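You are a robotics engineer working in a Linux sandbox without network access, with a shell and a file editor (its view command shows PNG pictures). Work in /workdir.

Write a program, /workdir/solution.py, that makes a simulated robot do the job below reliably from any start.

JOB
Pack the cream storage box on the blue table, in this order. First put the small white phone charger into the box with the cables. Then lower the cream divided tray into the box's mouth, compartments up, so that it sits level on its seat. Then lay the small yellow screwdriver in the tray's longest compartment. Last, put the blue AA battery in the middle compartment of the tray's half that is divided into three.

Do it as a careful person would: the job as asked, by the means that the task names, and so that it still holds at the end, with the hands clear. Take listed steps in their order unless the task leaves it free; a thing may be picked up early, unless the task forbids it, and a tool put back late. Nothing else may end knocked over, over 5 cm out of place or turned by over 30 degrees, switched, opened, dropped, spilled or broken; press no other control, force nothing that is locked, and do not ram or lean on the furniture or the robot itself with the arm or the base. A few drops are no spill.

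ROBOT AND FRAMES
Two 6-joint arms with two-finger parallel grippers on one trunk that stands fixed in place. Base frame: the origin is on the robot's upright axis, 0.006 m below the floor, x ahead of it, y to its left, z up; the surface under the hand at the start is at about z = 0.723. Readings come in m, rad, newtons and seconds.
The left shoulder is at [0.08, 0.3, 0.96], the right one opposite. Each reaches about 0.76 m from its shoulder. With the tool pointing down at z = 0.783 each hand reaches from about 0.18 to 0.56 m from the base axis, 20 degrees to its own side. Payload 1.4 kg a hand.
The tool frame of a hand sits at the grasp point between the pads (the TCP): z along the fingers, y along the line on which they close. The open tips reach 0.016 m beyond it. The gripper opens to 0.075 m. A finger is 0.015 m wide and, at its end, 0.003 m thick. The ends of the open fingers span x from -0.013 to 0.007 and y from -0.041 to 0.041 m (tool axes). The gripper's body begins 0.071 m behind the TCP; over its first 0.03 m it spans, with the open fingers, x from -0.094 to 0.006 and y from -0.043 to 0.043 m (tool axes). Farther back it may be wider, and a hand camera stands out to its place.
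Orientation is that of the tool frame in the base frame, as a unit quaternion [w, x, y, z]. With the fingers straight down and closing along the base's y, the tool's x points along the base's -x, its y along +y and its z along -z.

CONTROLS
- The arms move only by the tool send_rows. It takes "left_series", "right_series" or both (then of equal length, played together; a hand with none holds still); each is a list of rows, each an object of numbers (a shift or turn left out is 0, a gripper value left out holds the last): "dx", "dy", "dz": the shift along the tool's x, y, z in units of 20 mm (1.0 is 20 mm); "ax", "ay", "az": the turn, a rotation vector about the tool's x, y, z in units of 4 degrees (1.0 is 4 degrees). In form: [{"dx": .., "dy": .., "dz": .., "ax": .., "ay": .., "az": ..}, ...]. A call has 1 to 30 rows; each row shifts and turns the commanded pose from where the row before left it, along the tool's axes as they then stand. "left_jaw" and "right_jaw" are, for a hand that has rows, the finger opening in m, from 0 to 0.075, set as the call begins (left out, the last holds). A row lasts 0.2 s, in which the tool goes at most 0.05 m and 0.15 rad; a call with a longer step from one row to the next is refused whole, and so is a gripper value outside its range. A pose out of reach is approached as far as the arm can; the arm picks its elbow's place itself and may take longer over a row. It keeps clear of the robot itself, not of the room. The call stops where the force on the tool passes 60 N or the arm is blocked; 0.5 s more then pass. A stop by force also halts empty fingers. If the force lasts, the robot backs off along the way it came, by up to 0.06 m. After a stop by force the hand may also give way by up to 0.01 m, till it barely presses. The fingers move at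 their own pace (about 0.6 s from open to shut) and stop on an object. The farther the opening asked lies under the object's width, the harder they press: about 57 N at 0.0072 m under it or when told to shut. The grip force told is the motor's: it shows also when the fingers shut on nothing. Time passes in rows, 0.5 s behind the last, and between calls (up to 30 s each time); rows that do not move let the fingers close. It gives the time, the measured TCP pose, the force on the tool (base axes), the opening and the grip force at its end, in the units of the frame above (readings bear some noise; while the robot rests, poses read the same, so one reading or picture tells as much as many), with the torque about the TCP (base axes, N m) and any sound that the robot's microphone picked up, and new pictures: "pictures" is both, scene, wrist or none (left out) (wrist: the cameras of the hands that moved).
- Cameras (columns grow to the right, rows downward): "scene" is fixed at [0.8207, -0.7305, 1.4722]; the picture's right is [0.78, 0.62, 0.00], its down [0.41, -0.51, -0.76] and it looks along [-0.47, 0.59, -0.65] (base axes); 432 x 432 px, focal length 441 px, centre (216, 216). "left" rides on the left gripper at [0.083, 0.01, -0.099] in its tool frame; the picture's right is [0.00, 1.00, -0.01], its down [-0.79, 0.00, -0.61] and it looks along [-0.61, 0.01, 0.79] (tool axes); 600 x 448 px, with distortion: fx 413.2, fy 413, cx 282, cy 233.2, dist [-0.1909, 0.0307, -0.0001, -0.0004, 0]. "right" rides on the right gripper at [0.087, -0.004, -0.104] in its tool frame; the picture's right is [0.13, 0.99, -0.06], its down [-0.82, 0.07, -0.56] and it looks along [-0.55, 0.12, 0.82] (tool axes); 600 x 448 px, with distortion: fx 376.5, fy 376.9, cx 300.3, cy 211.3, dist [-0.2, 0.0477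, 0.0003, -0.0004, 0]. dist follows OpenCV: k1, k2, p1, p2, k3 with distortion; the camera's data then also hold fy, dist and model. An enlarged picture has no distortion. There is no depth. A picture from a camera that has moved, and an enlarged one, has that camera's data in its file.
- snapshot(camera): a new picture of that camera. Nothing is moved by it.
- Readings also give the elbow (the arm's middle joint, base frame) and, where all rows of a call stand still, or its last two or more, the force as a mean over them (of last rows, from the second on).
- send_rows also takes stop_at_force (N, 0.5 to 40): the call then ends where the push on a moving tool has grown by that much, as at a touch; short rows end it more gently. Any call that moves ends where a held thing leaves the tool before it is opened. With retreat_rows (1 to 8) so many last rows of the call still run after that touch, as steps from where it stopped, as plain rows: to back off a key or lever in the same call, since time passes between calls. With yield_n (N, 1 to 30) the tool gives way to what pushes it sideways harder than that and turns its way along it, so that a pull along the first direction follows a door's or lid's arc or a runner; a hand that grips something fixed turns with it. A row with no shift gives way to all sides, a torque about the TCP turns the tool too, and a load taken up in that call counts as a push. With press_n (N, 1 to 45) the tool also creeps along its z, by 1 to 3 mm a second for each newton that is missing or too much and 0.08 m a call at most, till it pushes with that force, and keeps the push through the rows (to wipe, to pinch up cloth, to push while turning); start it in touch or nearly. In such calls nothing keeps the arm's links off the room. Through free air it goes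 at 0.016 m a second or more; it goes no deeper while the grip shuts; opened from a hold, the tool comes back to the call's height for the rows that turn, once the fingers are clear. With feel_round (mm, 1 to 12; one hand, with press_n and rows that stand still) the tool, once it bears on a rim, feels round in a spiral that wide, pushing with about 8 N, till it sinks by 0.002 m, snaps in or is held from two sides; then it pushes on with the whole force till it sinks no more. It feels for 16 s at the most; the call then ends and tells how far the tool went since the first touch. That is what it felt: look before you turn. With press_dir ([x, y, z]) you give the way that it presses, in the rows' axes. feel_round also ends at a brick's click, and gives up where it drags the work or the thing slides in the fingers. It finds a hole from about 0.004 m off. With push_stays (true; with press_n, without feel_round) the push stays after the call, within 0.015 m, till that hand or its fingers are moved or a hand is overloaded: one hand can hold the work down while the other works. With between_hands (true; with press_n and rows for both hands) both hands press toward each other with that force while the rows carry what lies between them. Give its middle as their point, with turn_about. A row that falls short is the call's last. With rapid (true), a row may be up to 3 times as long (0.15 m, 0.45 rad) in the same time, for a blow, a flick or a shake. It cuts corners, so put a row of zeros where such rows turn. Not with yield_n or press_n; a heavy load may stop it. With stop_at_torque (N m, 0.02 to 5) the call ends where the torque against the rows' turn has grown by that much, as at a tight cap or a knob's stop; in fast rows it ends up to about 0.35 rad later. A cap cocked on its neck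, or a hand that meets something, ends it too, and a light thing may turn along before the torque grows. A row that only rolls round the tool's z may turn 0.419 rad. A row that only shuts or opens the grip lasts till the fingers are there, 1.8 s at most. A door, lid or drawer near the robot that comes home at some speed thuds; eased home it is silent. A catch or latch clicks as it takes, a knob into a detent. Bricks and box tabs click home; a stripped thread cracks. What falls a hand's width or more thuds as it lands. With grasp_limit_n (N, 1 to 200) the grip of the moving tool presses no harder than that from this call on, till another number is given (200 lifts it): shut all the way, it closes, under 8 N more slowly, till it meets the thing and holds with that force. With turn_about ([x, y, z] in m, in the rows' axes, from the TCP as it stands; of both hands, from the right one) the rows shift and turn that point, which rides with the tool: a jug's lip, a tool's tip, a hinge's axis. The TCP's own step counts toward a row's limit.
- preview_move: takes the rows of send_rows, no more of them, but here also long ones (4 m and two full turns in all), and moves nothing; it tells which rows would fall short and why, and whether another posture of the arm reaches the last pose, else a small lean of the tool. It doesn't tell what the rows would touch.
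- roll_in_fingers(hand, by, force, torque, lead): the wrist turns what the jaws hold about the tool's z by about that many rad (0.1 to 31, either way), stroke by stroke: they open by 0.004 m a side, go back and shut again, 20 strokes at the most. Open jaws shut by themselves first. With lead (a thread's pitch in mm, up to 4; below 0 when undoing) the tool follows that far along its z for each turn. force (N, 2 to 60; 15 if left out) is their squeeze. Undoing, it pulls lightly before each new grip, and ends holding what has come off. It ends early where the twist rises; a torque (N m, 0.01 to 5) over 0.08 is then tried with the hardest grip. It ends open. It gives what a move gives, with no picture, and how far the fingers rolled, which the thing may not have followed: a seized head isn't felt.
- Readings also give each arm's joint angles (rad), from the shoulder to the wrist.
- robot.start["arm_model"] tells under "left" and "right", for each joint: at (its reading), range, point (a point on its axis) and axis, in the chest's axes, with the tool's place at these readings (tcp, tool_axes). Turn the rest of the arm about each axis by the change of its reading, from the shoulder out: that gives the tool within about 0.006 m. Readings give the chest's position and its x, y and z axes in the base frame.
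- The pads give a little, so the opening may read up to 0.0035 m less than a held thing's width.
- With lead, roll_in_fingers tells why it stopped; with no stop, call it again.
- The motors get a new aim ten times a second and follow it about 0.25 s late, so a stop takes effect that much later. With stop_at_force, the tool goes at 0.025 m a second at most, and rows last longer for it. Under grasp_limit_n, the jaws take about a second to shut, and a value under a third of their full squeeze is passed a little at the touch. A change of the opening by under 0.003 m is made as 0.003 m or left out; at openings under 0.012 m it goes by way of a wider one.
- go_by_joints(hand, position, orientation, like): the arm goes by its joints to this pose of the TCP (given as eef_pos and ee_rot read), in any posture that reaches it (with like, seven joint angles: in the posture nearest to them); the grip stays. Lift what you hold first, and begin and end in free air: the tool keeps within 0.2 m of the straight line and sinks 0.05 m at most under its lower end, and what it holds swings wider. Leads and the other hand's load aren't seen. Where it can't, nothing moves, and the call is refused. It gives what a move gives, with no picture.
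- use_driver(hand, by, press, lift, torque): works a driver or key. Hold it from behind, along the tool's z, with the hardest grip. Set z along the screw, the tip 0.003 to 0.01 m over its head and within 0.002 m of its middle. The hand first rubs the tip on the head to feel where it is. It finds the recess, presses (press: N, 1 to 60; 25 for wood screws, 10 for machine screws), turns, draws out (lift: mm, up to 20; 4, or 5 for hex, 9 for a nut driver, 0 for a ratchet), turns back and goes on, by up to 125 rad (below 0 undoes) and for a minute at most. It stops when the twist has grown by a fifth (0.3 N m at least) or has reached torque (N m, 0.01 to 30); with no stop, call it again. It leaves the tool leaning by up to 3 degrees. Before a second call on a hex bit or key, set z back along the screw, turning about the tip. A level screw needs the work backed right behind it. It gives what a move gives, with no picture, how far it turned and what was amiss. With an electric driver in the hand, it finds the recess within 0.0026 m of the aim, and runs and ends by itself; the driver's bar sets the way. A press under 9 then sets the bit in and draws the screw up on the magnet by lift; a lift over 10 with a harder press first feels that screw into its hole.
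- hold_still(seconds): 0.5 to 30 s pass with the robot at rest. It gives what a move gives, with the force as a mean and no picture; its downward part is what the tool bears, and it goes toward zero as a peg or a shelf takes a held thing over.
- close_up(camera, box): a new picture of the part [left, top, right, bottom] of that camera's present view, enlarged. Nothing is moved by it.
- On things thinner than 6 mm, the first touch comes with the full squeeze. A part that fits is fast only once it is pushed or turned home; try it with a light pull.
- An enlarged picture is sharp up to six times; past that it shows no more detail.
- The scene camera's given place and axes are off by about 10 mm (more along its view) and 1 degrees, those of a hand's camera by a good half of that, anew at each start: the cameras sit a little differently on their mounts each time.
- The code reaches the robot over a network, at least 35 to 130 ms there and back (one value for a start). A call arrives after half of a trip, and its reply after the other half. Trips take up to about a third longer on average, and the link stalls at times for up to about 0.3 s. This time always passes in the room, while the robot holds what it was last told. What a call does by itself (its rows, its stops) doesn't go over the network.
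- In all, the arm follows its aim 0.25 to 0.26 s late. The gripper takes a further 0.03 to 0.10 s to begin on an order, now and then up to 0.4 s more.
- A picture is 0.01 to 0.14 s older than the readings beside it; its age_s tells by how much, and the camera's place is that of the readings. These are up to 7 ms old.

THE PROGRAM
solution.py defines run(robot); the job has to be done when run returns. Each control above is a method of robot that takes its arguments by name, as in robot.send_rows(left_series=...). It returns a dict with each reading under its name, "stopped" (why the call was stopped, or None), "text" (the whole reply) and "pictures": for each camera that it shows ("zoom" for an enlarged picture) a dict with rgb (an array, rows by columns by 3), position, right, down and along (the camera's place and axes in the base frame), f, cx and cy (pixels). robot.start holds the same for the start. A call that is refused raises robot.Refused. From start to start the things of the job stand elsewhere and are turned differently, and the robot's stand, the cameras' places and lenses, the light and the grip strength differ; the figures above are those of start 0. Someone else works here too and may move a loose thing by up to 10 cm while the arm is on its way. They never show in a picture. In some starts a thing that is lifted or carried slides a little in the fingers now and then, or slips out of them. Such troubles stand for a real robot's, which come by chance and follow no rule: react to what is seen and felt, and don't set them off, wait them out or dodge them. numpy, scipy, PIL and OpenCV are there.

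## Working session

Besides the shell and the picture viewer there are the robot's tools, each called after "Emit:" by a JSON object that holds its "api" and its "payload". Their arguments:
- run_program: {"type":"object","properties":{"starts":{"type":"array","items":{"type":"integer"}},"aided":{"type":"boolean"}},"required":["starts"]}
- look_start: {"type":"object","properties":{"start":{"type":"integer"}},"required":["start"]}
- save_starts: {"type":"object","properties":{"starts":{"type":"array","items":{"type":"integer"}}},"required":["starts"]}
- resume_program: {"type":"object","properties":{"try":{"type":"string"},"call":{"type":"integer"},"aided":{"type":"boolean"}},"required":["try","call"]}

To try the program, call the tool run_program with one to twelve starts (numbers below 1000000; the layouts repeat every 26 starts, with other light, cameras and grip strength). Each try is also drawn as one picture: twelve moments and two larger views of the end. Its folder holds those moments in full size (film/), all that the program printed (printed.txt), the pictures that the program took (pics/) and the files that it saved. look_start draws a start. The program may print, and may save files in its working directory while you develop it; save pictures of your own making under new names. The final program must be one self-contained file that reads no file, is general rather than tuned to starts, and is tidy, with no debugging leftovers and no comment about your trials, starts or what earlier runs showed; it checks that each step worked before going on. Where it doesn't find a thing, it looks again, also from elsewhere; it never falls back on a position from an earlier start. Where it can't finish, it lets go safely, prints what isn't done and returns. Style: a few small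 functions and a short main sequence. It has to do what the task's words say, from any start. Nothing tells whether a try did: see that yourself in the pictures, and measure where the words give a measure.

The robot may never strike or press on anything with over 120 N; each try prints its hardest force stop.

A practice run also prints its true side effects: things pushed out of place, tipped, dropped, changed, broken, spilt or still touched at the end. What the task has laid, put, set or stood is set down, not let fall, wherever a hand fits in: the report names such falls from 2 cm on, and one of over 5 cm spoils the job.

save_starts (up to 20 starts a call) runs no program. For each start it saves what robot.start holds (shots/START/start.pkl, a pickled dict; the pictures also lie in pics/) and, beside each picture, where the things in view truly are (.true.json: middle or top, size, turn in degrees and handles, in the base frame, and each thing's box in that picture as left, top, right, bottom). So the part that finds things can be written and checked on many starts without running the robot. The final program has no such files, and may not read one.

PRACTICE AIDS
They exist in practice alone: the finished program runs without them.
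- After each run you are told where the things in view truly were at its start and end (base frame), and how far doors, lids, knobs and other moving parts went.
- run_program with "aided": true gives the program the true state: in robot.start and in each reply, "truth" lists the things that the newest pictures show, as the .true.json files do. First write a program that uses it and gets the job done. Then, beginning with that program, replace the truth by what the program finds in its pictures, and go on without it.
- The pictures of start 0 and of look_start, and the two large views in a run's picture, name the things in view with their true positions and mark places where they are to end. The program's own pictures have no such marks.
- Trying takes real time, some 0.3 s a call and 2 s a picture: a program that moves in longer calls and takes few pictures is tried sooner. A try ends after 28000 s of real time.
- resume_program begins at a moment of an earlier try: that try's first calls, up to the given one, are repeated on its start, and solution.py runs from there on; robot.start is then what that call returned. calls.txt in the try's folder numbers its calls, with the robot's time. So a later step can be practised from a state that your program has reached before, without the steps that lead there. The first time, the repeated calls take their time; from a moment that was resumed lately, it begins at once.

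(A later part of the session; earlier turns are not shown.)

```bash
cd /workdir && cat parts/p4b_things.py parts/p5_room.py parts/p6_arm.py
```

```text
# ---------------------------------------------------------------- small things, found by colour and shape

def disk(width):
    return cv2.getStructuringElement(cv2.MORPH_ELLIPSE, (width, width))


def warmth(rgb):
    """From about -0.6 for the blue table through 0 for grey to 0.7 for yellow."""
    return (rgb[..., :2].mean(-1) - rgb[..., 2]) / (rgb.max(-1) + 10)


def is_blue(rgb):
    return (warmth(rgb) < -0.15) & (rgb[..., 2] > 30)


def is_white(rgb, ground, strict):
    return (warmth(rgb) > -0.25 + 0.17 * strict) & (warmth(rgb) < 0.3) & (rgb[..., 0] > 50 + 25 * strict)


def is_yellow(rgb, ground, strict):
    least = np.maximum(warmth(ground) + 0.13, 0.08) + 0.12 * strict
    return (warmth(rgb) > least) & (rgb[..., 1] > 0.5 * rgb[..., 0] + 15)


def is_deep_blue(rgb, ground, strict):
    def violet(colour):
        return (colour[..., 2] - colour[..., 1]) / (np.ptp(colour, axis=-1) + 5)

    on_blue = is_blue(rgb) & (warmth(rgb) < -0.22) & (violet(rgb) > violet(ground) + 0.055 + 0.035 * strict)
    return np.where(is_blue(ground), on_blue, warmth(rgb) < warmth(ground) - 0.2 - 0.15 * strict)


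class Thing:
    """A body with its long axis along x, and thin metal parts (the tail) at its +x end."""

    def __init__(self, name, colour, least_warmth, size, squareness, tail):
        self.name, self.colour, self.least_warmth, self.tail = name, colour, least_warmth, np.array(tail, float)
        self.length, self.width, self.height = size
        angles = np.arange(16) * np.pi / 8
        ring = np.c_[np.cos(angles), np.sin(angles)]
        ring = np.sign(ring) * np.abs(ring) ** (1 / squareness) * size[1:] / 2
        self.body = np.array([(end * self.length / 2, y, z) for end in (-1, 1) for y, z in ring])
        spine = np.linspace(-0.5, 0.5, 6) * (self.length - 0.7 * self.height)
        self.balls = np.r_[vector(spine, 0, 0, self.height / 2), vector(*self.tail.T, 0.002)]
        self.middle = (self.tail[:, 0].max() - self.length / 2) / 2
        self.points = np.r_[self.body[::2], self.tail]  #D


CHARGER = Thing("charger", is_white, -0.08, (0.032, 0.026, 0.022), 2.2,
                [(x, y, 0) for x in np.linspace(0.021, 0.032, 4) for y in (-0.0095, 0.0095)])
SCREWDRIVER = Thing("screwdriver", is_yellow, 0.45, (0.046, 0.0115, 0.0115), 1,
                    [(x, 0, 0) for x in np.linspace(0.03, 0.071, 8)])
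BATTERY = Thing("battery", is_deep_blue, -1, (0.039, 0.014, 0.014), 1,
                [(x, y, 0.003) for x in (0.024, 0.028) for y in (-0.003, 0.003)])
WAYS = np.c_[np.cos(np.arange(24) * np.pi / 12), np.sin(np.arange(24) * np.pi / 12)]


def match_outline(view, thing, outline, level, metal_at):
    """The misfit of the thing's shape to a blob's outline, and the frame in which it is least."""
    def seen_on_level(points):
        return (view.eye + (points - view.eye) * (level - view.eye[2]) / (points[..., 2:] - view.eye[2]))[..., :2]

    yaw, size = (grid.ravel() for grid in np.meshgrid(np.radians(np.arange(0, 360, 2)), np.arange(0.7, 1.3, 0.04)))
    frames = pose(np.r_[outline.mean(0), level]) @ turn("z", yaw)
    resize = pose(rotation=size[:, None, None] * np.eye(3))
    bounds = (outline @ WAYS.T).max(0) + 0.0005
    excess = bounds - (seen_on_level(apply(frames @ resize, thing.body)) @ WAYS.T).max(1)
    shift = excess @ WAYS / 12
    excess -= shift @ WAYS.T
    frames = shifted(frames, vector(*shift.T, 0))
    tail = seen_on_level(apply(frames @ resize, thing.tail))
    shows = (tail @ WAYS.T - bounds).max(-1) > 0.001
    metal = (metal_at(tail) * shows).sum(1) / (shows.sum(1) + 1)
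    misfit = excess.std(1) / 0.001 + np.abs(excess.mean(1)) / 0.002 + ((size - 1) / 0.2) ** 2 + 2 * (1 - metal)
    return misfit.min(), frames[misfit.argmin()]


def blobs_of(thing, top, ground):
    """Hull and filled share of each blob of the thing's colour and rough size in a top view with 1 mm pixels."""
    for strict in (0, 1):
        mask = cv2.morphologyEx(np.uint8(thing.colour(top, ground, strict)), cv2.MORPH_OPEN, disk(3))
        mask = cv2.morphologyEx(mask, cv2.MORPH_CLOSE, disk(1 if thing is CHARGER else 11))
        mask = cv2.morphologyEx(mask, cv2.MORPH_OPEN, disk(2 * int(thing.width * 250) + 1))
        for contour in cv2.findContours(mask, cv2.RETR_LIST, cv2.CHAIN_APPROX_NONE)[0]:
            hull = cv2.convexHull(contour)
            if 0.3 < cv2.contourArea(hull) * 1e-6 / (thing.length * thing.width) < 4:
                yield hull[:, 0], cv2.contourArea(contour) / cv2.contourArea(hull)


def find_thing(view, thing, centre, extent, floor, on_table=True):
    """Candidates (misfit, frame) for a thing that lies on a level floor within extent of centre, best first."""
    level = floor + thing.height / 2
    grid = level_grid(pose([centre[0], centre[1], level]), extent, extent, 0.001)
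    pixels = view.project(grid)
    top, usable = sample(cv2.GaussianBlur(view.rgb, (0, 0), 0.7), pixels), sample(view.usable, pixels) > 0.99
    bare = usable & (is_blue(top) == on_table)
    if not bare.any():
        return []
    top[~usable] = usual = np.median(top[bare], axis=0)
    ground = np.float32(cv2.medianBlur(np.uint8(np.where(bare[..., None], top, usual)), 51))
    metal = cv2.dilate(np.clip(((top - ground)[..., 0] * (1 if on_table else -1) - 10) / 40, 0, 1), disk(3))
    plain = np.where(usable, bare, 0.5)
    found = []
    for hull, filled in blobs_of(thing, top, ground):
        misfit, frame = match_outline(view, thing, grid[hull[:, 1], hull[:, 0], :2], level,
                                      lambda places: sample(metal, (places - grid[0, 0, :2]) * 1000))
        inside = cv2.fillConvexPoly(np.zeros(usable.shape, np.uint8), hull, 1)
        around = cv2.dilate(inside, np.ones((17, 17))) > cv2.dilate(inside, np.ones((5, 5)))
        pale = shortfall(np.percentile(warmth(top[inside > 0]), 75), thing.least_warmth)
        found.append((misfit + 25 * pale + 8 * shortfall(filled, 0.85) + 8 * shortfall(plain[around].mean(), 0.85), frame))
    return sorted(found, key=lambda candidate: candidate[0])

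# ---------------------------------------------------------------- free space

def outline_distance(points, half_x, half_y, radius):
    x, y = np.abs(points[..., 0]) - half_x + radius, np.abs(points[..., 1]) - half_y + radius
    return corner_distance(x, y) - radius


def corner_distance(a, b):
    """Signed distance to the region where both a and b are below zero."""
    return np.hypot(np.maximum(a, 0), np.maximum(b, 0)) + np.minimum(np.maximum(a, b), 0)


def box_distance(local):
    taper = 0.09 * np.maximum(-local[..., 2], 0)
    inner = outline_distance(local, 0.121 - taper, 0.085 - taper, 0.024)
    wall = corner_distance(np.abs(inner - 0.002) - 0.002, local[..., 2])
    lip = np.maximum(-inner, outline_distance(local, 0.142, 0.096, 0.045))
    return np.minimum(wall, corner_distance(lip, np.abs(local[..., 2] + 0.009) - 0.009))


def tray_distance(local):
    x, y, z = np.moveaxis(local, -1, 0)
    taper = 0.3 * np.clip(-z, 0, TRAY_HEIGHT)
    inner = outline_distance(local, 0.117 - taper - 0.014 * np.exp(-(y / 0.016) ** 2), 0.082 - taper, 0.026)
    walls = np.minimum(np.minimum(np.abs(y), np.abs(x - CROSS_WALL)), np.hypot(x - HALF_WALL, np.minimum(y, 0)))
    handle = corner_distance(np.abs(x - 0.01) - 0.03, np.hypot(y, z + 0.003) - 0.0055)
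    return np.min([corner_distance(np.abs(inner - 0.004) - 0.004, z), handle,
                   corner_distance(np.maximum(walls - 0.001, inner), z - WALL_TOP)], axis=0)


class Room:
    """What is known of the workplace: its scale, the table's height, and where things were last seen."""

    def __init__(self):
        self.scale, self.table, self.box, self.tray, self.places = LARGEST, TABLE_HEIGHT * LARGEST, None, None, {}

    def distance(self, points):
        """From each point to the robot's shoulder plate or the walls of the box and tray, whichever is nearest."""
        if self.box is None:
            return points[..., 2] - self.table - BOX_HEIGHT * self.scale
        nearest = corner_distance(points[..., 0] - 0.125, points[..., 2] - 0.9)
        for frame, measure in ((self.box, box_distance), (self.tray, tray_distance)):
            if frame is not None:
                nearest = np.minimum(nearest, measure(apply(inv(frame), points) / self.scale) * self.scale)
        return nearest


# Parts of the hand as balls: rows of x, y, z and radius in the tool frame.
NOTHING = np.zeros((0, 4))
HAND = np.array([(x, y, -0.081, 0.01) for x in np.linspace(-0.086, -0.002, 5) for y in np.linspace(-0.037, 0.037, 4)]
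                + [(-0.044, 0, z, 0.036) for z in (-0.115, -0.14, -0.17)] + [(-0.08, 0, -0.11, 0.02)]
                + [(x, 0, -0.108, 0.011) for x in (0.01, 0.03, 0.05, 0.07)] + [(0.089, 0, -0.109, 0.021)])
ROUGH_HAND = np.array([(-0.01, 0, -0.02), (-0.06, 0, -0.07), (-0.044, 0, -0.13), (0.06, 0, -0.11)])
FINGER_RAIL = np.array([(x, y, z, 0) for x in (-0.094, 0) for y in np.linspace(-0.09, 0.09, 7) for z in (-0.066, -0.1)])
FINGERTIP, LIMB_RADIUS = 0.016, 0.055


def fingers(opening):
    """The outlines of both fingers' outer faces."""
    z = np.r_[np.linspace(-0.064, FINGERTIP, 19), FINGERTIP, np.linspace(FINGERTIP, -0.064, 12)]
    x = np.r_[np.interp(z[:19], [-0.064, -0.04, -0.008, FINGERTIP], [-0.085, -0.05, -0.018, -0.005]), 0, [0.006] * 12]
    y = opening / 2 + np.interp(z, [-0.064, -0.02, FINGERTIP], [0.028, 0.012, 0.003])
    return np.r_[vector(x, y, z, 0), vector(x, -y, z, 0)]


def held(balls, grip):
    """A thing's balls in the tool frame, where grip is the tool's pose in the thing's frame."""
    return np.c_[apply(inv(grip), balls[:, :3]), balls[:, 3]]


def lowest(tool, balls):
    return (apply(tool, balls[:, :3])[..., 2] - balls[:, 3]).min(-1)


# ---------------------------------------------------------------- arms

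WIDE_OPEN, HOVER = 0.075, 0.06


class Arm:
    """One arm. Its poses are where the tool truly is: the motors' reading turned by the bend that its camera shows."""

    def __init__(self, robot, name, room):
        self.robot, self.name, self.room = robot, name, room
        self.root = np.r_[robot.start["arm_model"][name]["point"][0][:2], robot.start["chest position"][2]]
        self.bend, self.squint, self.mount, self.tilts = np.zeros(3), np.zeros(3), np.zeros(3), []
        self.other, self.bound_for = None, []
        self.load, self.grip, self.taken_at = NOTHING, None, None
        self.backdrops = [View(robot.start["pictures"][name]).rgb.max(-1)]
        self.read(robot.start)
        self.command, self.jaw = self.reading, WIDE_OPEN

    def read(self, reply):
        rotation = Rotation.from_quat(np.roll(reply[self.name + "_ee_rot"], -1)).as_matrix()
        self.reading, self.opening = pose(reply[self.name + "_eef_pos"], rotation), reply[self.name + "_opening"]

    def swing(self, tool):
        return turn("z", joints_for(self.root, tool)[..., 0])

    def bent(self, tool, sense=1):
        swing = self.swing(tool)
        return pose(tool[..., :3, 3], (swing @ twist(np.r_[0, 0, 0, sense * self.bend]) @ inv(swing) @ tool)[..., :3, :3])

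    @property
    def at(self):
        return self.bent(self.reading)

    @property
    def aim(self):
        return self.bent(self.command)

    def joints(self, tool):
        return joints_for(self.root, self.bent(tool, -1))

    def level_by(self, frame):
        """Refines the arm's bend and the camera's squint from the frame just seen of something that is level."""
        effect = np.c_[self.swing(self.at)[:2, :3], self.at[:2, :3]]
        self.tilts.append(np.c_[effect, effect @ np.r_[self.bend, self.squint] + np.cross(frame[:3, 2], UP)[:2]])
        rows = np.vstack(self.tilts + [np.diag([0.1] * 3 + [0.4] * 3 + [0])])
        self.bend, self.squint = np.linalg.lstsq(rows[:, :6], rows[:, 6], rcond=None)[0].reshape(2, 3)
        note("level", np.degrees(self.bend), np.degrees(self.squint), self.mount * 1000)  #D

    def limbs(self, tool):
        """Centres of large balls that cover the forearm, the wrist and the hand."""
        places = chain_for(self.root, within_limits(self.joints(tool)))[1]
        return np.concatenate([places, apply(tool, ROUGH_HAND)], -2)

    def crowding(self, tool, opening, load, margin, headroom):
        """A cost of having the fingers or their load within margin of anything, or within headroom of the table."""
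        reached, places = chain_for(self.root, within_limits(self.joints(tool)))
        tool, fine = self.bent(reached), np.r_[fingers(opening), load]
        points = np.concatenate([apply(tool, np.r_[fine, HAND][:, :3]), places], -2)
        radii = np.r_[fine[:, 3], HAND[:, 3] + 0.006, [LIMB_RADIUS] * 3]
        others = self.other.limbs(np.array([self.other.at] + self.other.bound_for)).reshape(-1, 3)
        between = norm(self.limbs(tool)[..., None, :] - others, axis=-1).min(-1) - 2 * LIMB_RADIUS
        lacks = (shortfall(self.room.distance(points) - radii, margin), shortfall(between, 0.04),
                 shortfall(points[..., 2] - radii - self.room.table, headroom))
        return sum((lack ** 2).sum(-1) for lack in lacks) / 0.003 ** 2

    def effort(self, tool, opening, load=NOTHING):
        """A cost of coming straight down to a pose."""
        way_down = np.array([tool, raised(tool, HOVER)])
        return [1, 0.3] @ strain(self.joints(way_down)) + self.crowding(way_down, opening, load, 0.007, 0).max(0)

    def follow(self, route, pace):
        """Goes along a chain of poses, as far as the joints allow, at most pace metres a row."""
        joints = np.r_[[joints_for(self.root, self.command)], within_limits(self.joints(route))]
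        steps = steps_between(chain_for(self.root, joints)[0])
        run = np.r_[0, np.cumsum(np.maximum(norm(steps[:, :3], axis=1), norm(steps[:, 3:], axis=1) / 3) + 1e-9)]
        share = np.linspace(0, 1, int(1.5 * run[-1] / pace) + 2)
        marks = share ** 2 * (3 - 2 * share) * run[-1]
        poses = chain_for(self.root, np.column_stack([np.interp(marks, run, angles) for angles in joints.T]))[0]
        for first in range(0, len(poses) - 1, 30):
            self.send(poses[first:first + 31])

    def send(self, poses, **options):
        rows = [dict(zip(("dx", "dy", "dz", "ax", "ay", "az"), step.tolist()))
                for step in steps_between(poses) / np.repeat([0.02, np.radians(4)], 3)]
        reply = self.robot.send_rows(**{self.name + "_series": rows, self.name + "_jaw": self.jaw}, **options)
        self.read(reply)
        trouble = reply["stopped"] or ("out of reach" in reply["text"] and "out of reach")
        self.command = self.reading if trouble else poses[-1]
        note("move", self.name, len(rows), self.at, self.aim, self.opening, reply)  #D
        if len(self.load) and self.opening < 0.0005:
            self.load = NOTHING
            raise Setback("it slipped out of the fingers")
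        if trouble:
            raise Setback(f"the {self.name} arm was stopped: {trouble}")
        return reply

    def move(self, target, pace=0.02):
        self.follow(line(self.aim, target), pace)

    def steer(self, target):
        """Moves so that the tool itself gets to the target, though it trails its command."""
        self.move(target @ inv(self.at) @ self.aim, 0.014)

    def travel(self, target):
        """Goes up, across and down, as high as it takes to pass everything."""
        if all(apart(self.aim, target) < [0.025, 0.2]):
            return self.move(target)
        joints = np.linspace(self.joints(self.aim), within_limits(self.joints(target)), 16)
        across = self.bent(chain_for(self.root, joints)[0])
        levels = np.arange(0.65, 1.25, 0.015)
        routes = raised(across, shortfall(across[:, 2, 3], levels[:, None]))
        route = routes[(self.crowding(routes, self.opening, self.load, 0.03, 0.05).max(1) + 30 * levels).argmin()]
        self.follow(np.r_[line(self.aim, route[0]), route, line(route[-1], target)], 0.035 if len(self.load) else 0.045)

    def lower(self, target, before, beyond):
        """Feels its way down from before above the target to beyond below it; tells whether it was held up."""
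        self.steer(raised(target, min(before, (self.at - target)[2, 3])))
        for _ in range(25):
            height = (self.at - target)[2, 3]
            if height < 0.002 - beyond:
                return False
            self.steer(raised(target, max(height - 0.006, -beyond)))
            if (self.at - target)[2, 3] > height - 0.0015 and (self.at - self.aim)[2, 3] > 0.009:
                return True
        raise Setback(f"the {self.name} hand does not get down")

    def set_jaw(self, opening):
        self.jaw = float(opening)
        self.send(np.array([self.command] * 5))

    def grasp(self, frame, balls, widths):
        """Shuts the fingers on a thing that is made of balls in a frame."""
        self.set_jaw(0)
        if not widths[0] < self.opening < widths[1]:
            raise Setback("the fingers missed it")
        self.grip, self.taken_at = inv(frame) @ self.at, self.at
        self.load = held(balls, self.grip)

    def let_go(self):
        self.load = NOTHING
        if not self.jaw:
            self.set_jaw(max(self.opening + 0.011, 0.02))
        self.move(raised(self.at, HOVER))
        self.jaw = WIDE_OPEN

    def look(self):
        """A picture from the hand's camera, with both arms and the load marked as unusable."""
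        reply = self.send(np.array([self.command] * 2), pictures="wrist")
        view = View(reply["pictures"][self.name])
        if len(self.backdrops) < 4 and self.opening > WIDE_OPEN - 0.001:
            self.backdrops.append(view.rgb.max(-1))
            error, misfit = mount_error(view, self.reading, self.opening, cv2.blur(np.max(self.backdrops, 0), (3, 3)))
            if misfit < 8 and norm(error) < 0.025:
                self.mount = error
        squint = pose(FINGERTIP * UP) @ twist(np.r_[0, 0, 0, self.squint]) @ pose(-FINGERTIP * UP)
        view.frame = self.at @ squint @ pose(self.mount) @ inv(self.reading) @ view.frame
        for outer in np.split(fingers(self.opening), 2):
            view.hide(self.at, np.r_[outer, outer * [1, 0, 1, 1] + [0, np.sign(outer[0, 1]) * self.opening / 2, 0, 0]])
        view.hide(self.at, FINGER_RAIL)
        view.hide(self.at, self.load)
        view.hide(self.other.at, np.r_[fingers(self.other.opening), HAND])
        note("look", self.name, view, self.at, self.mount, self.bend, reply.get("truth"))  #D
        return view
```

```bash
cd /workdir && cat parts/p7_look.py parts/p8_job.py parts/x_rec.py
```

```text
# ---------------------------------------------------------------- looking for things

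CAMERA, SIGHT = np.array([0.085, 0, -0.1]), np.array([-0.45, 0, 0.893])
SLANTS = [(0.15, 0, -1), (0.6, 0.4, -1), (0.6, -0.4, -1)]
HALF_TURN, YAWS = turn("z", np.pi), np.radians(np.arange(0, 360, 6))


def look_at(arm, point, distance, slant=SLANTS[0], headings=(-2.2, 2.2)):
    """Takes the hand's camera to where it sees a point from about that distance and direction."""
    def tool_for(heading, lean, side, reach):
        return tool_pose(point, heading, lean, side) @ pose(-CAMERA - np.multiply.outer(reach, SIGHT))

    def cost(*values):
        tool = tool_for(*values)
        astray = norm(tool[..., :3, :3] @ SIGHT - slant / norm(slant), axis=-1)
        detour = norm(arm.joints(tool) - arm.joints(arm.aim), axis=-1)
        return (strain(arm.joints(tool)) + arm.crowding(tool, arm.opening, arm.load, 0.035, 0.07)
                + (astray / 0.35) ** 2 + ((values[3] - distance) / 0.04) ** 2 + 0.3 * detour ** 2)

    arm.travel(tool_for(*best_of(cost, [headings[0], -0.6, -0.8, 0.22], [headings[1], 1.0, 0.8, 0.6], 1200)[0]))
    return arm.look()


def best_fit(view, model, guesses):
    """Of the fits that start from guesses (frame, scale), the one that explains most edges, with its scale."""
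    def best(starts):
        fits = [fit_edges(view, model, frame, scale) + (scale,) for frame, scale in starts]
        return max(fits, key=lambda fit: (fit[1] - 0.45) * fit[2])

    rough, _, _, scale = best((frame @ flip, scale) for frame, scale in guesses for flip in (np.eye(4), HALF_TURN))
    nudges = [pose(0.008 * way) for way in np.r_[np.eye(3), -np.eye(3), [np.zeros(3)]]]
    return best((rough @ flip @ nudge, scale) for nudge in nudges for flip in (np.eye(4), HALF_TURN))


def sight(view, model, guess, scale):
    """The frame of the box or tray near a guess, or None if the picture does not show it well."""
    guesses = [found[1:] for found in search_edges(view, model, guess[:3, 3], 0.15, scale, YAWS)]
    frame, match, seen, _ = best_fit(view, model, [(guess, scale)] + guesses)
    if model is BOX_EDGES and apart(guess, frame)[1] > np.pi / 2:
        frame = frame @ HALF_TURN
    note("sight", "box" if model is BOX_EDGES else "tray", frame, match, seen, scale, guess)  #D
    return frame if match > 0.7 and seen > 0.3 else None


def locate(arm, model, guess, from_here=False):
    """Finds the box or tray again, looking from several sides if need be."""
    views = (look_at(arm, guess[:3, 3], 0.33 + 0.04 * k, slant) for k, slant in enumerate(SLANTS))
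    for view in itertools.chain([arm.look()] if from_here else [], views):
        frame = sight(view, model, guess, arm.room.scale)
        if frame is not None:
            return frame
    raise Setback(f"the {'box' if model is BOX_EDGES else 'tray'} is not in sight")


def discover(arm, model, height, spots):
    """Finds the box or tray and its scale. Its rim is level, which also tells how the arm is bent."""
    for slant, spot in itertools.product(SLANTS, spots):
        point, scales = np.r_[spot, height], []
        for distance, side in ((0.42, -1), (0.34, -1), (0.34, 1), (0.38, -1), (0.38, 1)):
            view = look_at(arm, point, distance, slant, sorted([0.9 * side, 2.2 * side]))
            guesses = sorted((guess for scale in np.arange(SMALLEST, LARGEST, 0.02) for guess in
                              search_edges(view, model, np.r_[point[:2], height * scale], 0.22, scale, YAWS)),
                             key=lambda guess: -guess[0])
            frame, match, seen, tried = best_fit(view, model, [guess[1:] for guess in guesses[:10]])
            note("sight", "box" if model is BOX_EDGES else "tray", frame, match, seen, tried, pose(point))  #D
            if match < 0.8 or tilt_of(frame) > 0.2:
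                break
            point = frame[:3, 3]
            if seen > 0.55:
                arm.level_by(frame)
                scales.append(view.eye[2] / (height + apply(inv(frame), view.eye)[2] / tried))
                point = view.eye + (point - view.eye) * scales[-1] / tried
            if len(scales) == 3:
                return pose(point) @ turn("z", yaw_of(frame)), np.mean(scales[1:])
    raise Setback(f"the {'box' if model is BOX_EDGES else 'tray'} is not in sight")


def within(frame, point, half_x, half_y):
    return bool((np.abs(apply(inv(frame), point)[:2]) < [half_x, half_y]).all())


def spot_thing(view, room, thing, centre, extent):
    """The frame of a small thing that the picture shows on the table round a centre or in the tray, or None."""
    s = room.scale
    found = [(misfit, frame) for misfit, frame in find_thing(view, thing, centre, extent, room.table)
             if not within(room.box, frame[:3, 3], 0.11 * s, 0.075 * s)]
    found += [(misfit, frame) for misfit, frame in
              find_thing(view, thing, room.tray[:3, 3], 0.16, room.tray[2, 3] + TRAY_FLOOR * s, on_table=False)
              if within(room.tray, frame[:3, 3], 0.115 * s, 0.08 * s) and thing is not CHARGER]
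    misfit, frame = min(found + [(3.6, None)], key=lambda candidate: candidate[0])
    note("thing", thing.name, sorted(found, key=lambda candidate: candidate[0])[:3])  #D
    return frame


def seek(arm, thing, from_here=False):
    """Finds a small thing: where it was last, else anywhere on this arm's side of the table or in the tray."""
    room = arm.room
    spots = [room.places[thing]] if thing in room.places else []
    spots += [(x, y, room.table) for x, y in ((0.45, -0.33), (0.6, -0.25), (0.35, -0.2), (0.4, -0.52))]
    views = (look_at(arm, spot, 0.33, slant) for slant in SLANTS[:2] for spot in spots + [room.box[:3, 3]])
    for view in itertools.chain([arm.look()] if from_here else [], views):
        frames = {each: spot_thing(view, room, each, (0.5, -0.3), 0.36)
                  for each in (CHARGER, SCREWDRIVER, BATTERY) if each is thing or each not in room.places}
        room.places.update({each: frame[:3, 3] for each, frame in frames.items() if frame is not None})
        if frames[thing] is not None:
            return frames[thing]
    raise Setback(f"the {thing.name} is not in sight")


def approach(arm, frame, plan, find):
    """Hovers over the pose planned for a thing, until a fresh look shows that the thing has stayed put."""
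    target = plan(frame)
    arm.travel(raised(target, HOVER))
    for _ in range(5):
        seen = find(frame)
        moved = apart(frame, seen)
        target, frame = plan(seen) if any(moved > [0.025, 0.25]) else seen @ inv(frame) @ target, seen
        arm.travel(raised(target, HOVER))
        if all(moved < [0.012, 0.12]):
            return target, frame
    raise Setback("it does not stay in one place")


# ---------------------------------------------------------------- handling the small things

SPREAD = 0.026
LONG_COMPARTMENT, MIDDLE_COMPARTMENT = (0.033, -0.039, 0.078, 0.04), (0.008, 0.039, 0.049, 0.04)


def plan_pick(arm, thing, grip, frame):
    """The best tool pose for taking a thing with this grip, fingertips on the floor, and its cost."""
    roll = np.radians(np.arange(-36, 37, 4))
    tools = frame @ turn("x", roll) @ grip
    tools = raised(tools, frame[2, 3] - thing.height / 2 - lowest(tools, fingers(thing.width + SPREAD)))
    costs = arm.effort(tools, thing.width + SPREAD) + (roll / 0.25) ** 2
    return tools[costs.argmin()], costs.min()


def plan_place(arm, thing, grip, spot, leeway):
    """The best tool pose for laying a thing down within leeway of a spot on a floor, and its cost."""
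    load = held(thing.balls, grip)

    def tool_for(x, y, rise, yaw, pitch, roll):
        lying = spot @ pose(vector(x, y, 0)) @ turn("z", yaw) @ turn("y", pitch) @ turn("x", roll)
        tool = lying @ pose([-thing.middle, 0, 0]) @ grip
        return raised(tool, spot[2, 3] + rise - lowest(tool, np.r_[fingers(thing.width), load]))

    def cost(x, y, rise, yaw, pitch, roll):
        return (arm.effort(tool_for(x, y, rise, yaw, pitch, roll), thing.width + 0.01, load)
                + (x ** 2 + y ** 2 + 4 * rise ** 2) * 4 / leeway ** 2 + (pitch / 0.12) ** 2 + (roll / 0.4) ** 2)

    values, least = best_of(cost, [-leeway, -leeway, 0, -3.6, -0.35, -0.8], [leeway, leeway, leeway * 0.7, 3.6, 0.35, 0.8], 1500)
    note("place", thing.name, values, least)  #D
    return tool_for(*values), least


def plan_grasp(arm, thing, frame, spot, leeway):
    """The tool pose for taking a thing so that it can also be laid down at the spot."""
    grips = [tool_pose([0, 0, 0], heading, lean) @ pose([0, 0, thing.height / 2 - FINGERTIP])
             for heading in (0, np.pi) for lean in np.radians([-12, 0, 12, 25, 38])]
    options = sorted(((grip,) + plan_pick(arm, thing, grip, frame) for grip in grips), key=lambda option: option[2])
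    best, least = None, 150
    for grip, tool, cost in options:
        cost += 12 * (1 + grip[2, 2])
        if cost < least:
            cost += plan_place(arm, thing, grip, spot, leeway)[1]
        if cost < least:
            best, least = tool, cost
    note("grasp", thing.name, best, least)  #D
    if best is None:
        raise Setback(f"the {thing.name} is out of reach")
    return best


def pick_up(arm, thing, frame, spot, leeway):
    """Sets the fingertips down on both sides of a thing, checks that it is between them, and lifts it."""
    room, opening = arm.room, thing.width + SPREAD
    target, frame = approach(arm, frame, lambda seen: plan_grasp(arm, thing, seen, spot, leeway),
                             lambda _: seek(arm, thing, from_here=True))
    on_table = frame[2, 3] < room.table + 0.03
    arm.jaw = opening
    arm.lower(target, 0.028, 0.02)
    floor = lowest(arm.at, fingers(opening))
    found = find_thing(arm.look(), thing, frame[:3, 3], 0.12, floor, on_table)
    note("thing", thing.name, found[:3])  #D
    note("touch", floor, room.table)  #D
    if floor > frame[2, 3] + 0.012:
        raise Setback("the fingers landed on something")
    frame = found[0][1] if found and found[0][0] < 4 else raised(frame, floor + thing.height / 2 - frame[2, 3])
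    along, across, _ = apply(inv(frame), apply(arm.at, [0, 0, FINGERTIP - thing.height / 2]))
    if abs(along) > 0.3 * thing.length or abs(across) > SPREAD / 2:
        raise Setback(f"the {thing.name} is not between the fingers")
    askew = wrap(yaw_of(inv(frame) @ arm.at @ turn("z", np.pi / 2)) + np.pi / 2, np.pi)
    arm.grasp(frame @ pose([0, across, 0]) @ turn("z", askew), thing.balls, (0.55 * thing.width, 1.3 * thing.width))
    if on_table:
        room.table = floor
    arm.move(raised(arm.at, HOVER))


def charger_top(arm):
    """How far the held charger reaches above the underside of the seated tray."""
    heights = apply(inv(arm.room.box) @ arm.at, arm.load[:, :3])[:, 2] + arm.load[:, 3]
    return heights.max() - (FLANGE - TRAY_HEIGHT) * arm.room.scale


def stow_charger(arm):
    """Feels for a spot among the cables where the charger lies well under the tray's seat, and leaves it there."""
    room = arm.room
    depth = pose([0, 0, -0.08 * room.scale])

    def find_box(guess, from_here=True):
        room.box = levelled(locate(arm, BOX_EDGES, guess, from_here))
        return room.box

    def plan(box, x=0.0, y=0.0):
        return raised(plan_place(arm, CHARGER, arm.grip, box @ depth @ pose([x, y, 0]), 0.03)[0], 0.04)

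    if not len(arm.load):
        pick_up(arm, CHARGER, seek(arm, CHARGER), room.box @ depth, 0.04)
    approach(arm, find_box(room.box, False), plan, find_box)
    tried = []
    for x, y in ((0.025, 0.02), (-0.025, -0.02), (0.025, -0.02), (-0.025, 0.02), (0, 0), (0.055, 0), (-0.055, 0)):
        target = plan(room.box, x, y)
        arm.travel(raised(target, 0.04))
        touched = arm.lower(target, 0, 0.075)
        tried.append((charger_top(arm) + (0 if touched else 0.03), target))
        note("probe", x, y, touched, charger_top(arm))  #D
        if tried[-1][0] < -0.012:
            break
        arm.move(raised(target, 0.04))
    else:
        target = min(tried, key=lambda spot: spot[0])[1]
        arm.travel(raised(target, 0.04))
        arm.lower(target, 0, 0.075)
    room.places[CHARGER] = (arm.at @ inv(arm.grip))[:3, 3]
    arm.let_go()
    found = find_thing(look_at(arm, room.places[CHARGER], 0.3), CHARGER, room.places[CHARGER], 0.06,
                       room.places[CHARGER][2] - CHARGER.height / 2, on_table=False)
    note("thing", "charger", found[:3])  #D
    return True


def lay_in_tray(arm, thing, compartment):
    """Tells whether the thing lies in its compartment; if it does not, lays it there."""
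    room, s = arm.room, arm.room.scale
    x, y, half_x, half_y = np.multiply(compartment, s)
    floor = pose([x, y, TRAY_FLOOR * s])

    def find_tray(guess, from_here=True):
        room.tray = levelled(locate(arm, SEATED_EDGES, guess, from_here))
        room.box = raised(room.tray, -FLANGE * s)
        return room.tray

    if not len(arm.load):
        frame = seek(arm, thing)
        if within(room.tray @ floor, frame[:3, 3], half_x, half_y):
            return True
        pick_up(arm, thing, frame, room.tray @ floor, 0.02)
    target, _ = approach(arm, find_tray(room.tray, False), lambda tray: plan_place(arm, thing, arm.grip, tray @ floor, 0.02)[0], find_tray)
    arm.lower(target, 0.04, 0.016)
    room.places[thing] = arm.at[:3, 3]
    arm.let_go()
    return False


# ---------------------------------------------------------------- handling the tray

WALL_SPREAD = 0.034


def seats(room):
    return room.box @ pose([0, 0, FLANGE * room.scale]) @ np.array([np.eye(4), HALF_TURN])


def plan_tray_grasp(arm, tray):
    """The tool pose for taking the tray by its handle or an inner wall so that it can also be seated."""
    s = arm.room.scale
    walls = [(0.01, 0, 0), (-0.07, 0, 0), (0.078, 0, 0),
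             (CROSS_WALL, 0.04, np.pi / 2), (CROSS_WALL, -0.04, np.pi / 2), (HALF_WALL, 0.04, np.pi / 2)]
    grips = np.array([pose([x * s, y * s, TRAY_FLOOR * s + 0.022]) @ turn("z", way) @ tool_pose([along, 0, 0], heading, lean)
                      for x, y, way in walls for along in (-0.008, 0, 0.008) for heading in (0, np.pi)
                      for lean in np.radians(np.arange(-15, 46, 5))])
    seating = np.min([arm.effort(seat @ grips, WALL_SPREAD) for seat in seats(arm.room)], axis=0)
    costs = (arm.effort(tray @ grips, WALL_SPREAD) + seating
             + (norm(grips[:, :2, 3], axis=1) / 0.035) ** 2 + 12 * (1 + grips[:, 2, 2]))
    note("grasp", "tray", grips[costs.argmin()], costs.min())  #D
    return tray @ grips[costs.argmin()]


def take_tray(arm):
    room = arm.room

    def find_tray(guess, from_here=True):
        room.tray = locate(arm, TRAY_EDGES, guess, from_here)
        return levelled(room.tray) if tilt_of(room.tray) < 0.06 else room.tray

    target, tray = approach(arm, find_tray(room.tray, False), lambda seen: plan_tray_grasp(arm, seen), find_tray)
    arm.jaw = WALL_SPREAD
    if arm.lower(target, 0.04, 0) and (arm.at - target)[2, 3] > 0.008:
        raise Setback("the fingers landed on the tray")
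    seen = sight(arm.look(), TRAY_EDGES, tray, room.scale)
    if seen is not None and any(apart(tray, seen) > [0.012, 0.2]):
        raise Setback("the tray has moved")
    rim = TRAY_RIM[::4, :3]
    arm.grasp(tray, vector(*np.r_[rim, rim * 0.88 - TRAY_HEIGHT * UP].T * room.scale, 0), (0.0005, 0.014))


def watch_box(watcher):
    room = watcher.room
    look_at(watcher, room.box[:3, 3] + 0.03 * UP, 0.38, (0.35, 0.55, -0.75))
    room.box = locate(watcher, BOX_EDGES, room.box, from_here=True)


def seat_tray(arm, watcher):
    """Lowers the held tray into the box while the other hand's camera watches both."""
    room = arm.room
    if within(room.box, (arm.at @ inv(arm.grip))[:3, 3], 0.2, 0.16):
        park(arm)
    flip = arm.effort(seats(room) @ arm.grip, WALL_SPREAD).argmin()
    arm.bound_for = [raised(seats(room)[flip] @ arm.grip, height) for height in (0, 0.08)]
    watch_box(watcher)
    seat, arm.bound_for = seats(room)[flip], []
    arm.move(raised(arm.at, 0.03))
    arm.travel(raised(seat @ arm.grip, 0.08))
    for height in (0.055, 0.045, 0.025, 0.012):
        tray = sight(watcher.look(), TRAY_EDGES, arm.at @ inv(arm.grip), room.scale)
        if tray is not None:
            arm.grip = inv(tray) @ arm.at
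        arm.steer(raised(seat @ arm.grip, height))
    arm.lower(seat @ arm.grip, 0.012, 0.015)
    room.tray = seat
    arm.let_go()
    park(arm)


def fit_tray(arm, watcher):
    """Seats the tray, and tells whether its whole flange then lies on the box's rim."""
    room = arm.room
    if not len(arm.load):
        park(watcher)
        take_tray(arm)
    seat_tray(arm, watcher)
    room.tray = locate(watcher, TRAY_WALLS, room.tray, from_here=True)
    heights = apply(inv(room.box) @ room.tray, TRAY_RIM[:, :3] * room.scale)[:, 2] - FLANGE * room.scale
    note("seated", inv(room.box) @ room.tray, heights.min(), heights.max())  #D
    return heights.max() < 0.006


# ---------------------------------------------------------------- the job

def park(arm):
    side = np.sign(arm.root[1])
    arm.travel(tool_pose([0.27, 0.42 * side, 1.08], 0.35 * side, 0.27))


def survey(left, right):
    room = left.room
    box, box_scale = discover(right, BOX_EDGES, TABLE_HEIGHT + BOX_HEIGHT, [(0.5, -0.07), (0.5, -0.25), (0.5, 0.1)])
    room.box, room.scale, room.table = box, box_scale, TABLE_HEIGHT * box_scale
    room.tray, _ = discover(left, TRAY_EDGES, TABLE_HEIGHT + TRAY_HEIGHT, [(0.5, 0.3), (0.4, 0.45), (0.6, 0.2)])
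    park(left)
    note("survey", room.box, room.tray, room.scale, _)  #D
    return True


def retire(arm):
    """Puts back whatever the hand still holds, and takes the hand away."""
    if len(arm.load):
        arm.travel(raised(arm.taken_at, HOVER))
        arm.lower(arm.taken_at, 0.03, 0.01)
        arm.let_go()
    park(arm)
    return True


def persist(step, arms):
    """Repeats a step, a few times at most, until it reports that it is done."""
    for _ in range(5):
        try:
            for arm in arms:
                if not len(arm.load) and arm.jaw < WIDE_OPEN:
                    arm.let_go()
            if step():
                return True
        except Setback as setback:
            print("Setback:", setback)
            note("setback", str(setback))  #D
    return False


def run(robot):
    room = Room()
    left, right = Arm(robot, "left", room), Arm(robot, "right", room)
    left.other, right.other = right, left
    steps = [("find the box and the tray", lambda: survey(left, right)),
             ("put the charger into the box", lambda: stow_charger(right)),
             ("seat the tray", lambda: fit_tray(left, right)),
             ("lay the screwdriver in the tray", lambda: lay_in_tray(right, SCREWDRIVER, LONG_COMPARTMENT)),
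             ("put the battery in the tray", lambda: lay_in_tray(right, BATTERY, MIDDLE_COMPARTMENT))]
    while steps and persist(steps[0][1], (left, right)):
        steps.pop(0)
    for arm in (left, right):
        persist(lambda: retire(arm), [arm])
    print("Not done: " + "; ".join(name for name, _ in steps) if steps else "The box is packed.")


import pickle, time, traceback
NOTES = []
def note(kind, *items):
    if kind == "move":
        r = items[-1]; n = items[0]
        extra = [l for l in r["text"].split("\n") if not l.startswith(("left", "right", "time_s", "chest"))]
        items = items[:-1] + (r["time_s"], r[n + "_force"], r["stopped"], extra)
    if kind == "look":
        v = items[1]
        items = (items[0], dict(frame=v.frame, rgb=np.uint8(v.rgb), focal=v.focal, centre=v.centre, k1=v.k1, k2=v.k2, usable=np.uint8(v.usable))) + items[2:]
    NOTES.append((kind,) + items)
_run = run
def run(robot):
    t = time.process_time()
    try:
        _run(robot)
    except Exception:
        print(traceback.format_exc()[-700:])
    finally:
        print("cpu", round(time.process_time() - t), "looks", sum(n[0] == "look" for n in NOTES))
        pickle.dump(NOTES, open("log.pkl", "wb"))
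```

```bash
cd /workdir && cat lv.py dev.py build.py mont.py tab.py; ls runs/008_start2 runs/008_start7; nproc
```

```text
"""lv.py RUN [a:b] [m] -> list notes (m: with moves);  lv.py RUN pics i j k.. [scale=..] -> montage v/a.png of looks (note indices or a:b)"""
from dev import *
def load(run): return pickle.load(open(glob.glob(f'/workdir/runs/{run}')[0]+'/log.pkl','rb'))
def mkview(d):
    v=View.__new__(View); v.__dict__.update(d); v.rgb=np.float32(d['rgb']); v.usable=np.float32(d['usable'])
    v.tone=np.sqrt(cv2.GaussianBlur(v.rgb.min(-1),(0,0),.7)+10)/4.5; return v
def fr(F): return 'None' if F is None else '[%.0f %.0f %.0f y%.0f t%.1f]'%(*F[:3,3]*1000,np.degrees(yaw_of(F)),np.degrees(tilt_of(F)))
def tl(F): return 'None' if F is None else '[%.0f %.0f %.0f h%.0f t%.0f]'%(*F[:3,3]*1000,np.degrees(np.arctan2(-F[0,1],F[1,1])),180-np.degrees(tilt_of(F)))
TH={t.name:t for t in (CHARGER,SCREWDRIVER,BATTERY)}
def text(n):
    k=n[0]
    if k=='move': return f"{n[1][0]} {n[2]}r {tl(n[3])} lag {((n[3]-n[4])[:3,3]*1000).round(1)} {np.degrees(apart(n[3],n[4])[1]):.1f} o{n[5]*1000:.1f} t{n[6]:.0f} {n[8] or ''} {' '.join(n[9])[:150]}"
    if k=='look': return f"LOOK {n[1][0]} {tl(n[3])}"
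    if k=='sight': return f"  {n[1]} {fr(n[2])} q{n[3]:.2f} seen{n[4]:.2f} s{n[5]:.3f}"
    if k=='thing': return f"  {n[1]} "+' '.join(f'{m:.1f}{fr(F)}' for m,F in n[2][:1])
    return k+' '+' '.join(tl(x) if getattr(x,'shape',0)==(4,4) and x[2,2]<0 else fr(x) if getattr(x,'shape',0)==(4,4) else f'{x:.4g}' if isinstance(x,float) else str(np.round(x,3)) if isinstance(x,np.ndarray) else str(x) for x in n[1:])
def picture(N,i):
    v=mkview(N[i][2]); items=[]
    for n in N[i+1:]:
        if n[0] in('look','move'): break
        if n[0]=='sight': items.append((apply(n[2],(BOX_EDGES if n[1]=='box' else TRAY_EDGES)[:,:3]*n[5]),(0,0,255) if n[1]=='box' else (0,160,0)))
        if n[0]=='thing' and n[2] and n[2][0][0]<6: items.append((apply(n[2][0][1],TH[n[1]].points),(255,0,255)))
    im=draw(v,items); c=cv2.findContours(np.uint8(v.usable<.5),cv2.RETR_LIST,cv2.CHAIN_APPROX_NONE)[0]; cv2.drawContours(im,c,-1,(0,200,255),1)
    return im
if __name__=='__main__':
    N=load(sys.argv[1]); A=sys.argv[2:]
    if A and A[0]=='pics':
        I=[i for a in A[1:] for i in (range(*map(int,a.split(':'))) if ':' in a else [int(a)]) if i<len(N) and N[i][0]=='look']
        cols=2 if len(I)<3 else 3 if len(I)<7 else 4 if len(I)<13 else 5
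        mont([picture(N,i) for i in I],'v/a.png',cols,min(1,2.6/cols),[str(i) for i in I])
    else:
        a,b=next((map(int,x.split(':')) for x in A if ':' in x),(0,len(N))); out=''
        for i,n in list(enumerate(N))[a:b]:
            if n[0] in('move','place') and 'm' not in A: continue
            t=text(n); out+=t if t.startswith('  ') else f'\n{i} {t}'
        print(out)
import glob,pickle,json,time,sys
for _f in sorted(glob.glob('/workdir/parts/p*.py')): exec(compile(open(_f).read(),_f,'exec'))
from mont import mont
def note(*a): pass
np.set_printoptions(precision=4,suppress=True,linewidth=170)
SEAT="tray seat in the storage box's mouth"
def truth_frames(T):
    tr=T['divided tray']; s=tr['size'][0]/.25
    tray=pose(np.array(tr['centre'])+[0,0,.02*s])@turn('z',np.radians(tr['yaw']))
    box=pose(np.array(T[SEAT]['top'])+[0,0,.036*s])@turn('z',np.radians(T[SEAT]['yaw']+90))
    return tray,box,s
def draw(view,items,im=None,k=1):
    if im is None: im=cv2.resize(view.rgb.astype(np.uint8)[...,::-1].copy(),None,fx=k,fy=k,interpolation=cv2.INTER_CUBIC)
    for pts,col in items:
        for p in view.project(pts):
            if np.abs(p).max()<5000: cv2.circle(im,(int(round((p[0]+.5)*k-.5)),int(round((p[1]+.5)*k-.5))),1,col,-1)
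    return im
def shot(s):
    T={}
    for c in ['scene','left','right']:
        for t in json.load(open(f'/workdir/shots/{s}/pics/000_{c}.true.json'))['things']: T[t['name']]=t
    return pickle.load(open(f'/workdir/shots/{s}/start.pkl','rb')),T
def multi(v,M,F,s,r=.02,n=3):
    c=[fit_edges(v,M,shifted(F,[x,y,0]),s,(.016,.012,.008,.005,.003,.002,.002)) for x in np.linspace(-r,r,n) for y in np.linspace(-r,r,n)]
    return max(c,key=lambda a:a[1]*a[2]**.3)
import glob,sys
s=''.join(open(f).read() for f in sorted(glob.glob('/workdir/parts/p*.py')))
if 'dev' in sys.argv: s+=open('/workdir/parts/x_rec.py').read()
else: s=''.join(l for l in s.splitlines(True) if not l.rstrip().endswith('#D'))
for extra in sys.argv[2:]: s+=open(extra).read()
compile(s,'s','exec'); open('/workdir/solution.py','w').write(s); print(len(s.splitlines()),'lines')
import sys,cv2,numpy as np
def mont(files,out,cols,scale=1.0,labels=None):
    ims=[cv2.imread(f) if isinstance(f,str) else f for f in files]
    ims=[cv2.resize(i,None,fx=scale,fy=scale,interpolation=cv2.INTER_AREA if scale<1 else cv2.INTER_CUBIC) for i in ims]
    h=max(i.shape[0] for i in ims); w=max(i.shape[1] for i in ims)
    rows=(len(ims)+cols-1)//cols
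    M=np.zeros((rows*h,cols*w,3),np.uint8)
    for k,i in enumerate(ims):
        r,c=divmod(k,cols); M[r*h:r*h+i.shape[0],c*w:c*w+i.shape[1]]=i
        if labels: cv2.putText(M,str(labels[k]),(c*w+3,r*h+16),0,0.55,(0,0,255),2)
    cv2.imwrite(out,M)
if __name__=='__main__':
    mont(sys.argv[4:],sys.argv[1],int(sys.argv[2]),float(sys.argv[3]),[f.split('/')[-1][:-4] for f in sys.argv[4:]])
import json,pickle,glob,sys
for s in range(26):
    T={}
    for c in ['scene','left','right']:
        try:
            for t in json.load(open(f'shots/{s}/pics/000_{c}.true.json'))['things']: T[t['name']]=t
        except Exception as e: pass
    print('--',s, [n for n in T if n not in ('phone charger','divided tray','storage box','small screwdriver','aa battery',"tray seat in the storage box's mouth",'long tray compartment','middle tray compartment')] if s<3 else '')
    for n in ['phone charger','divided tray','storage box',"tray seat in the storage box's mouth",'small screwdriver','aa battery','long tray compartment','middle tray compartment']:
        t=T.get(n)
        if t is None: print('   ',n,'NONE'); continue
        print('   %-16s'%n[:16],t.get('centre',t.get('top')),t['size'],t['yaw'],t.get('tilt'),t.get('foot_top_z'))
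runs/008_start2:
calls.txt
film
film.png
log.pkl
pics
printed.txt
solution.py

runs/008_start7:
calls.txt
film
film.png
log.pkl
pics
printed.txt
solution.py
2
```

```bash
cd /workdir && python tab.py 2>/dev/null | head -60
```

```text
-- 0 ['blower cord', 'hot air blower', 'blower plug', 'modem', 'coiled black cable', 'coiled cable jack', 'thin black cable', 'first audio cable jack']
   phone charger    [0.343, -0.419, 0.733] [0.048, 0.025, 0.021] -150.0 0 [0.723, 0.744]
   divided tray     [0.505, 0.214, 0.742] [0.239, 0.172, 0.038] 70.0 0 [0.723, 0.761]
   storage box      [0.463, -0.122, 0.799] [0.184, 0.273, 0.153] 167.0 0 [0.723, 0.875]
   tray seat in the [0.463, -0.122, 0.841] [0.161, 0.229] 167.0 None None
   small screwdrive [0.493, -0.391, 0.728] [0.094, 0.012, 0.012] 117.0 0 [0.723, 0.734]
   aa battery       [0.422, -0.507, 0.729] [0.047, 0.013, 0.014] -40.0 0 [0.723, 0.736]
   long tray compar [0.551, 0.231, 0.725] [0.13, 0.067] 70.0 None None
   middle tray comp [0.471, 0.234, 0.725] [0.086, 0.067] 70.0 None None
-- 1 ['coiled black cable', 'laptop power adapter', 'coiled cable jack', 'black audio cable', 'grey cable', 'thin black cable', 'coiled cable USB plug', 'router power adapter']
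   phone charger    [0.361, -0.278, 0.724] [0.047, 0.025, 0.021] -51.0 0 [0.713, 0.734]
   divided tray     [0.474, 0.267, 0.732] [0.236, 0.17, 0.038] -20.0 0 [0.713, 0.751]
   storage box      [0.445, -0.036, 0.789] [0.181, 0.27, 0.151] 162.0 0 [0.713, 0.864]
   tray seat in the [0.445, -0.036, 0.83] [0.159, 0.227] 162.0 None None
   small screwdrive [0.482, -0.371, 0.719] [0.089, 0.011, 0.011] -148.0 0 [0.713, 0.724]
   aa battery       [0.617, -0.318, 0.72] [0.046, 0.013, 0.013] -86.0 0 [0.713, 0.727]
   long tray compar [0.49, 0.221, 0.716] [0.129, 0.066] -20.0 None None
   middle tray comp [0.494, 0.3, 0.716] [0.085, 0.066] -20.0 None None
-- 2 ['blower cord', 'black audio cable', 'laptop power adapter', 'hot air blower', 'thin cable jack', 'router power adapter', 'blower plug', 'coiled black cable']
   phone charger    [0.466, -0.246, 0.788] [0.051, 0.027, 0.023] -121.0 0 [0.777, 0.8]
   divided tray     [0.446, 0.303, 0.797] [0.257, 0.185, 0.041] 19.0 0 [0.777, 0.818]
   storage box      [0.52, 0.004, 0.859] [0.198, 0.295, 0.165] 180.0 0 [0.777, 0.942]
   tray seat in the [0.52, 0.004, 0.904] [0.173, 0.247] 180.0 None None
   small screwdrive [0.619, -0.388, 0.783] [0.097, 0.012, 0.012] -174.0 0 [0.777, 0.789]
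   aa battery       [0.551, -0.219, 0.784] [0.05, 0.014, 0.015] -5.0 0 [0.777, 0.791]
   long tray compar [0.491, 0.274, 0.78] [0.14, 0.072] 19.0 None None
   middle tray comp [0.44, 0.344, 0.78] [0.093, 0.072] 19.0 None None
-- 3 
   phone charger    [0.344, -0.296, 0.717] [0.047, 0.024, 0.02] 112.0 0 [0.707, 0.728]
   divided tray     [0.484, 0.315, 0.726] [0.233, 0.168, 0.037] 159.0 0 [0.707, 0.744]
    storage box NONE
   tray seat in the [0.508, -0.041, 0.822] [0.156, 0.224] -6.0 None None
   small screwdrive [0.544, -0.393, 0.713] [0.091, 0.011, 0.011] 123.0 0 [0.707, 0.718]
   aa battery       [0.489, -0.296, 0.714] [0.049, 0.014, 0.014] -97.0 0 [0.707, 0.721]
   long tray compar [0.469, 0.361, 0.71] [0.127, 0.065] 159.0 None None
   middle tray comp [0.464, 0.283, 0.71] [0.084, 0.065] 159.0 None None
-- 4 
   phone charger    [0.359, -0.193, 0.702] [0.046, 0.024, 0.02] 68.0 0 [0.692, 0.712]
   divided tray     [0.411, 0.285, 0.71] [0.232, 0.167, 0.037] -2.0 0 [0.692, 0.729]
    storage box NONE
   tray seat in the [0.41, -0.001, 0.806] [0.156, 0.222] 2.0 None None
   small screwdrive [0.504, -0.38, 0.697] [0.082, 0.01, 0.01] -35.0 0 [0.692, 0.702]
   aa battery       [0.492, -0.277, 0.698] [0.046, 0.013, 0.013] 127.0 0 [0.692, 0.705]
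   long tray compar [0.44, 0.247, 0.695] [0.126, 0.065] -2.0 None None
   middle tray comp [0.42, 0.321, 0.695] [0.083, 0.065] -2.0 None None
-- 5 
   phone charger    [0.532, -0.37, 0.802] [0.053, 0.028, 0.023] -160.0 0 [0.79, 0.813]
   divided tray     [0.458, 0.28, 0.811] [0.266, 0.192, 0.043] 14.0 0 [0.79, 0.832]
   storage box      [0.511, -0.022, 0.875] [0.204, 0.305, 0.17] -11.0 0 [0.79, 0.96]
   tray seat in the [0.511, -0.022, 0.921] [0.179, 0.256] -11.0 None None
   small screwdrive [0.604, -0.346, 0.796] [0.095, 0.012, 0.012] 101.0 0 [0.79, 0.802]
   aa battery       [0.525, -0.229, 0.798] [0.057, 0.016, 0.017] -24.0 0 [0.79, 0.806]
   long tray compar [0.502, 0.247, 0.793] [0.145, 0.075] 14.0 None None
   middle tray comp [0.456, 0.324, 0.793] [0.096, 0.075] 14.0 None None
-- 6 
   phone charger    [0.411, -0.27, 0.729] [0.049, 0.025, 0.021] -172.0 0 [0.718, 0.739]
   divided tray     [0.431, 0.231, 0.737] [0.243, 0.175, 0.039] 93.0 0 [0.718, 0.757]
    storage box NONE
   tray seat in the [0.452, -0.086, 0.838] [0.163, 0.233] -6.0 None None
   small screwdrive [0.438, -0.423, 0.724] [0.096, 0.012, 0.012] 24.0 0 [0.718, 0.73]
```

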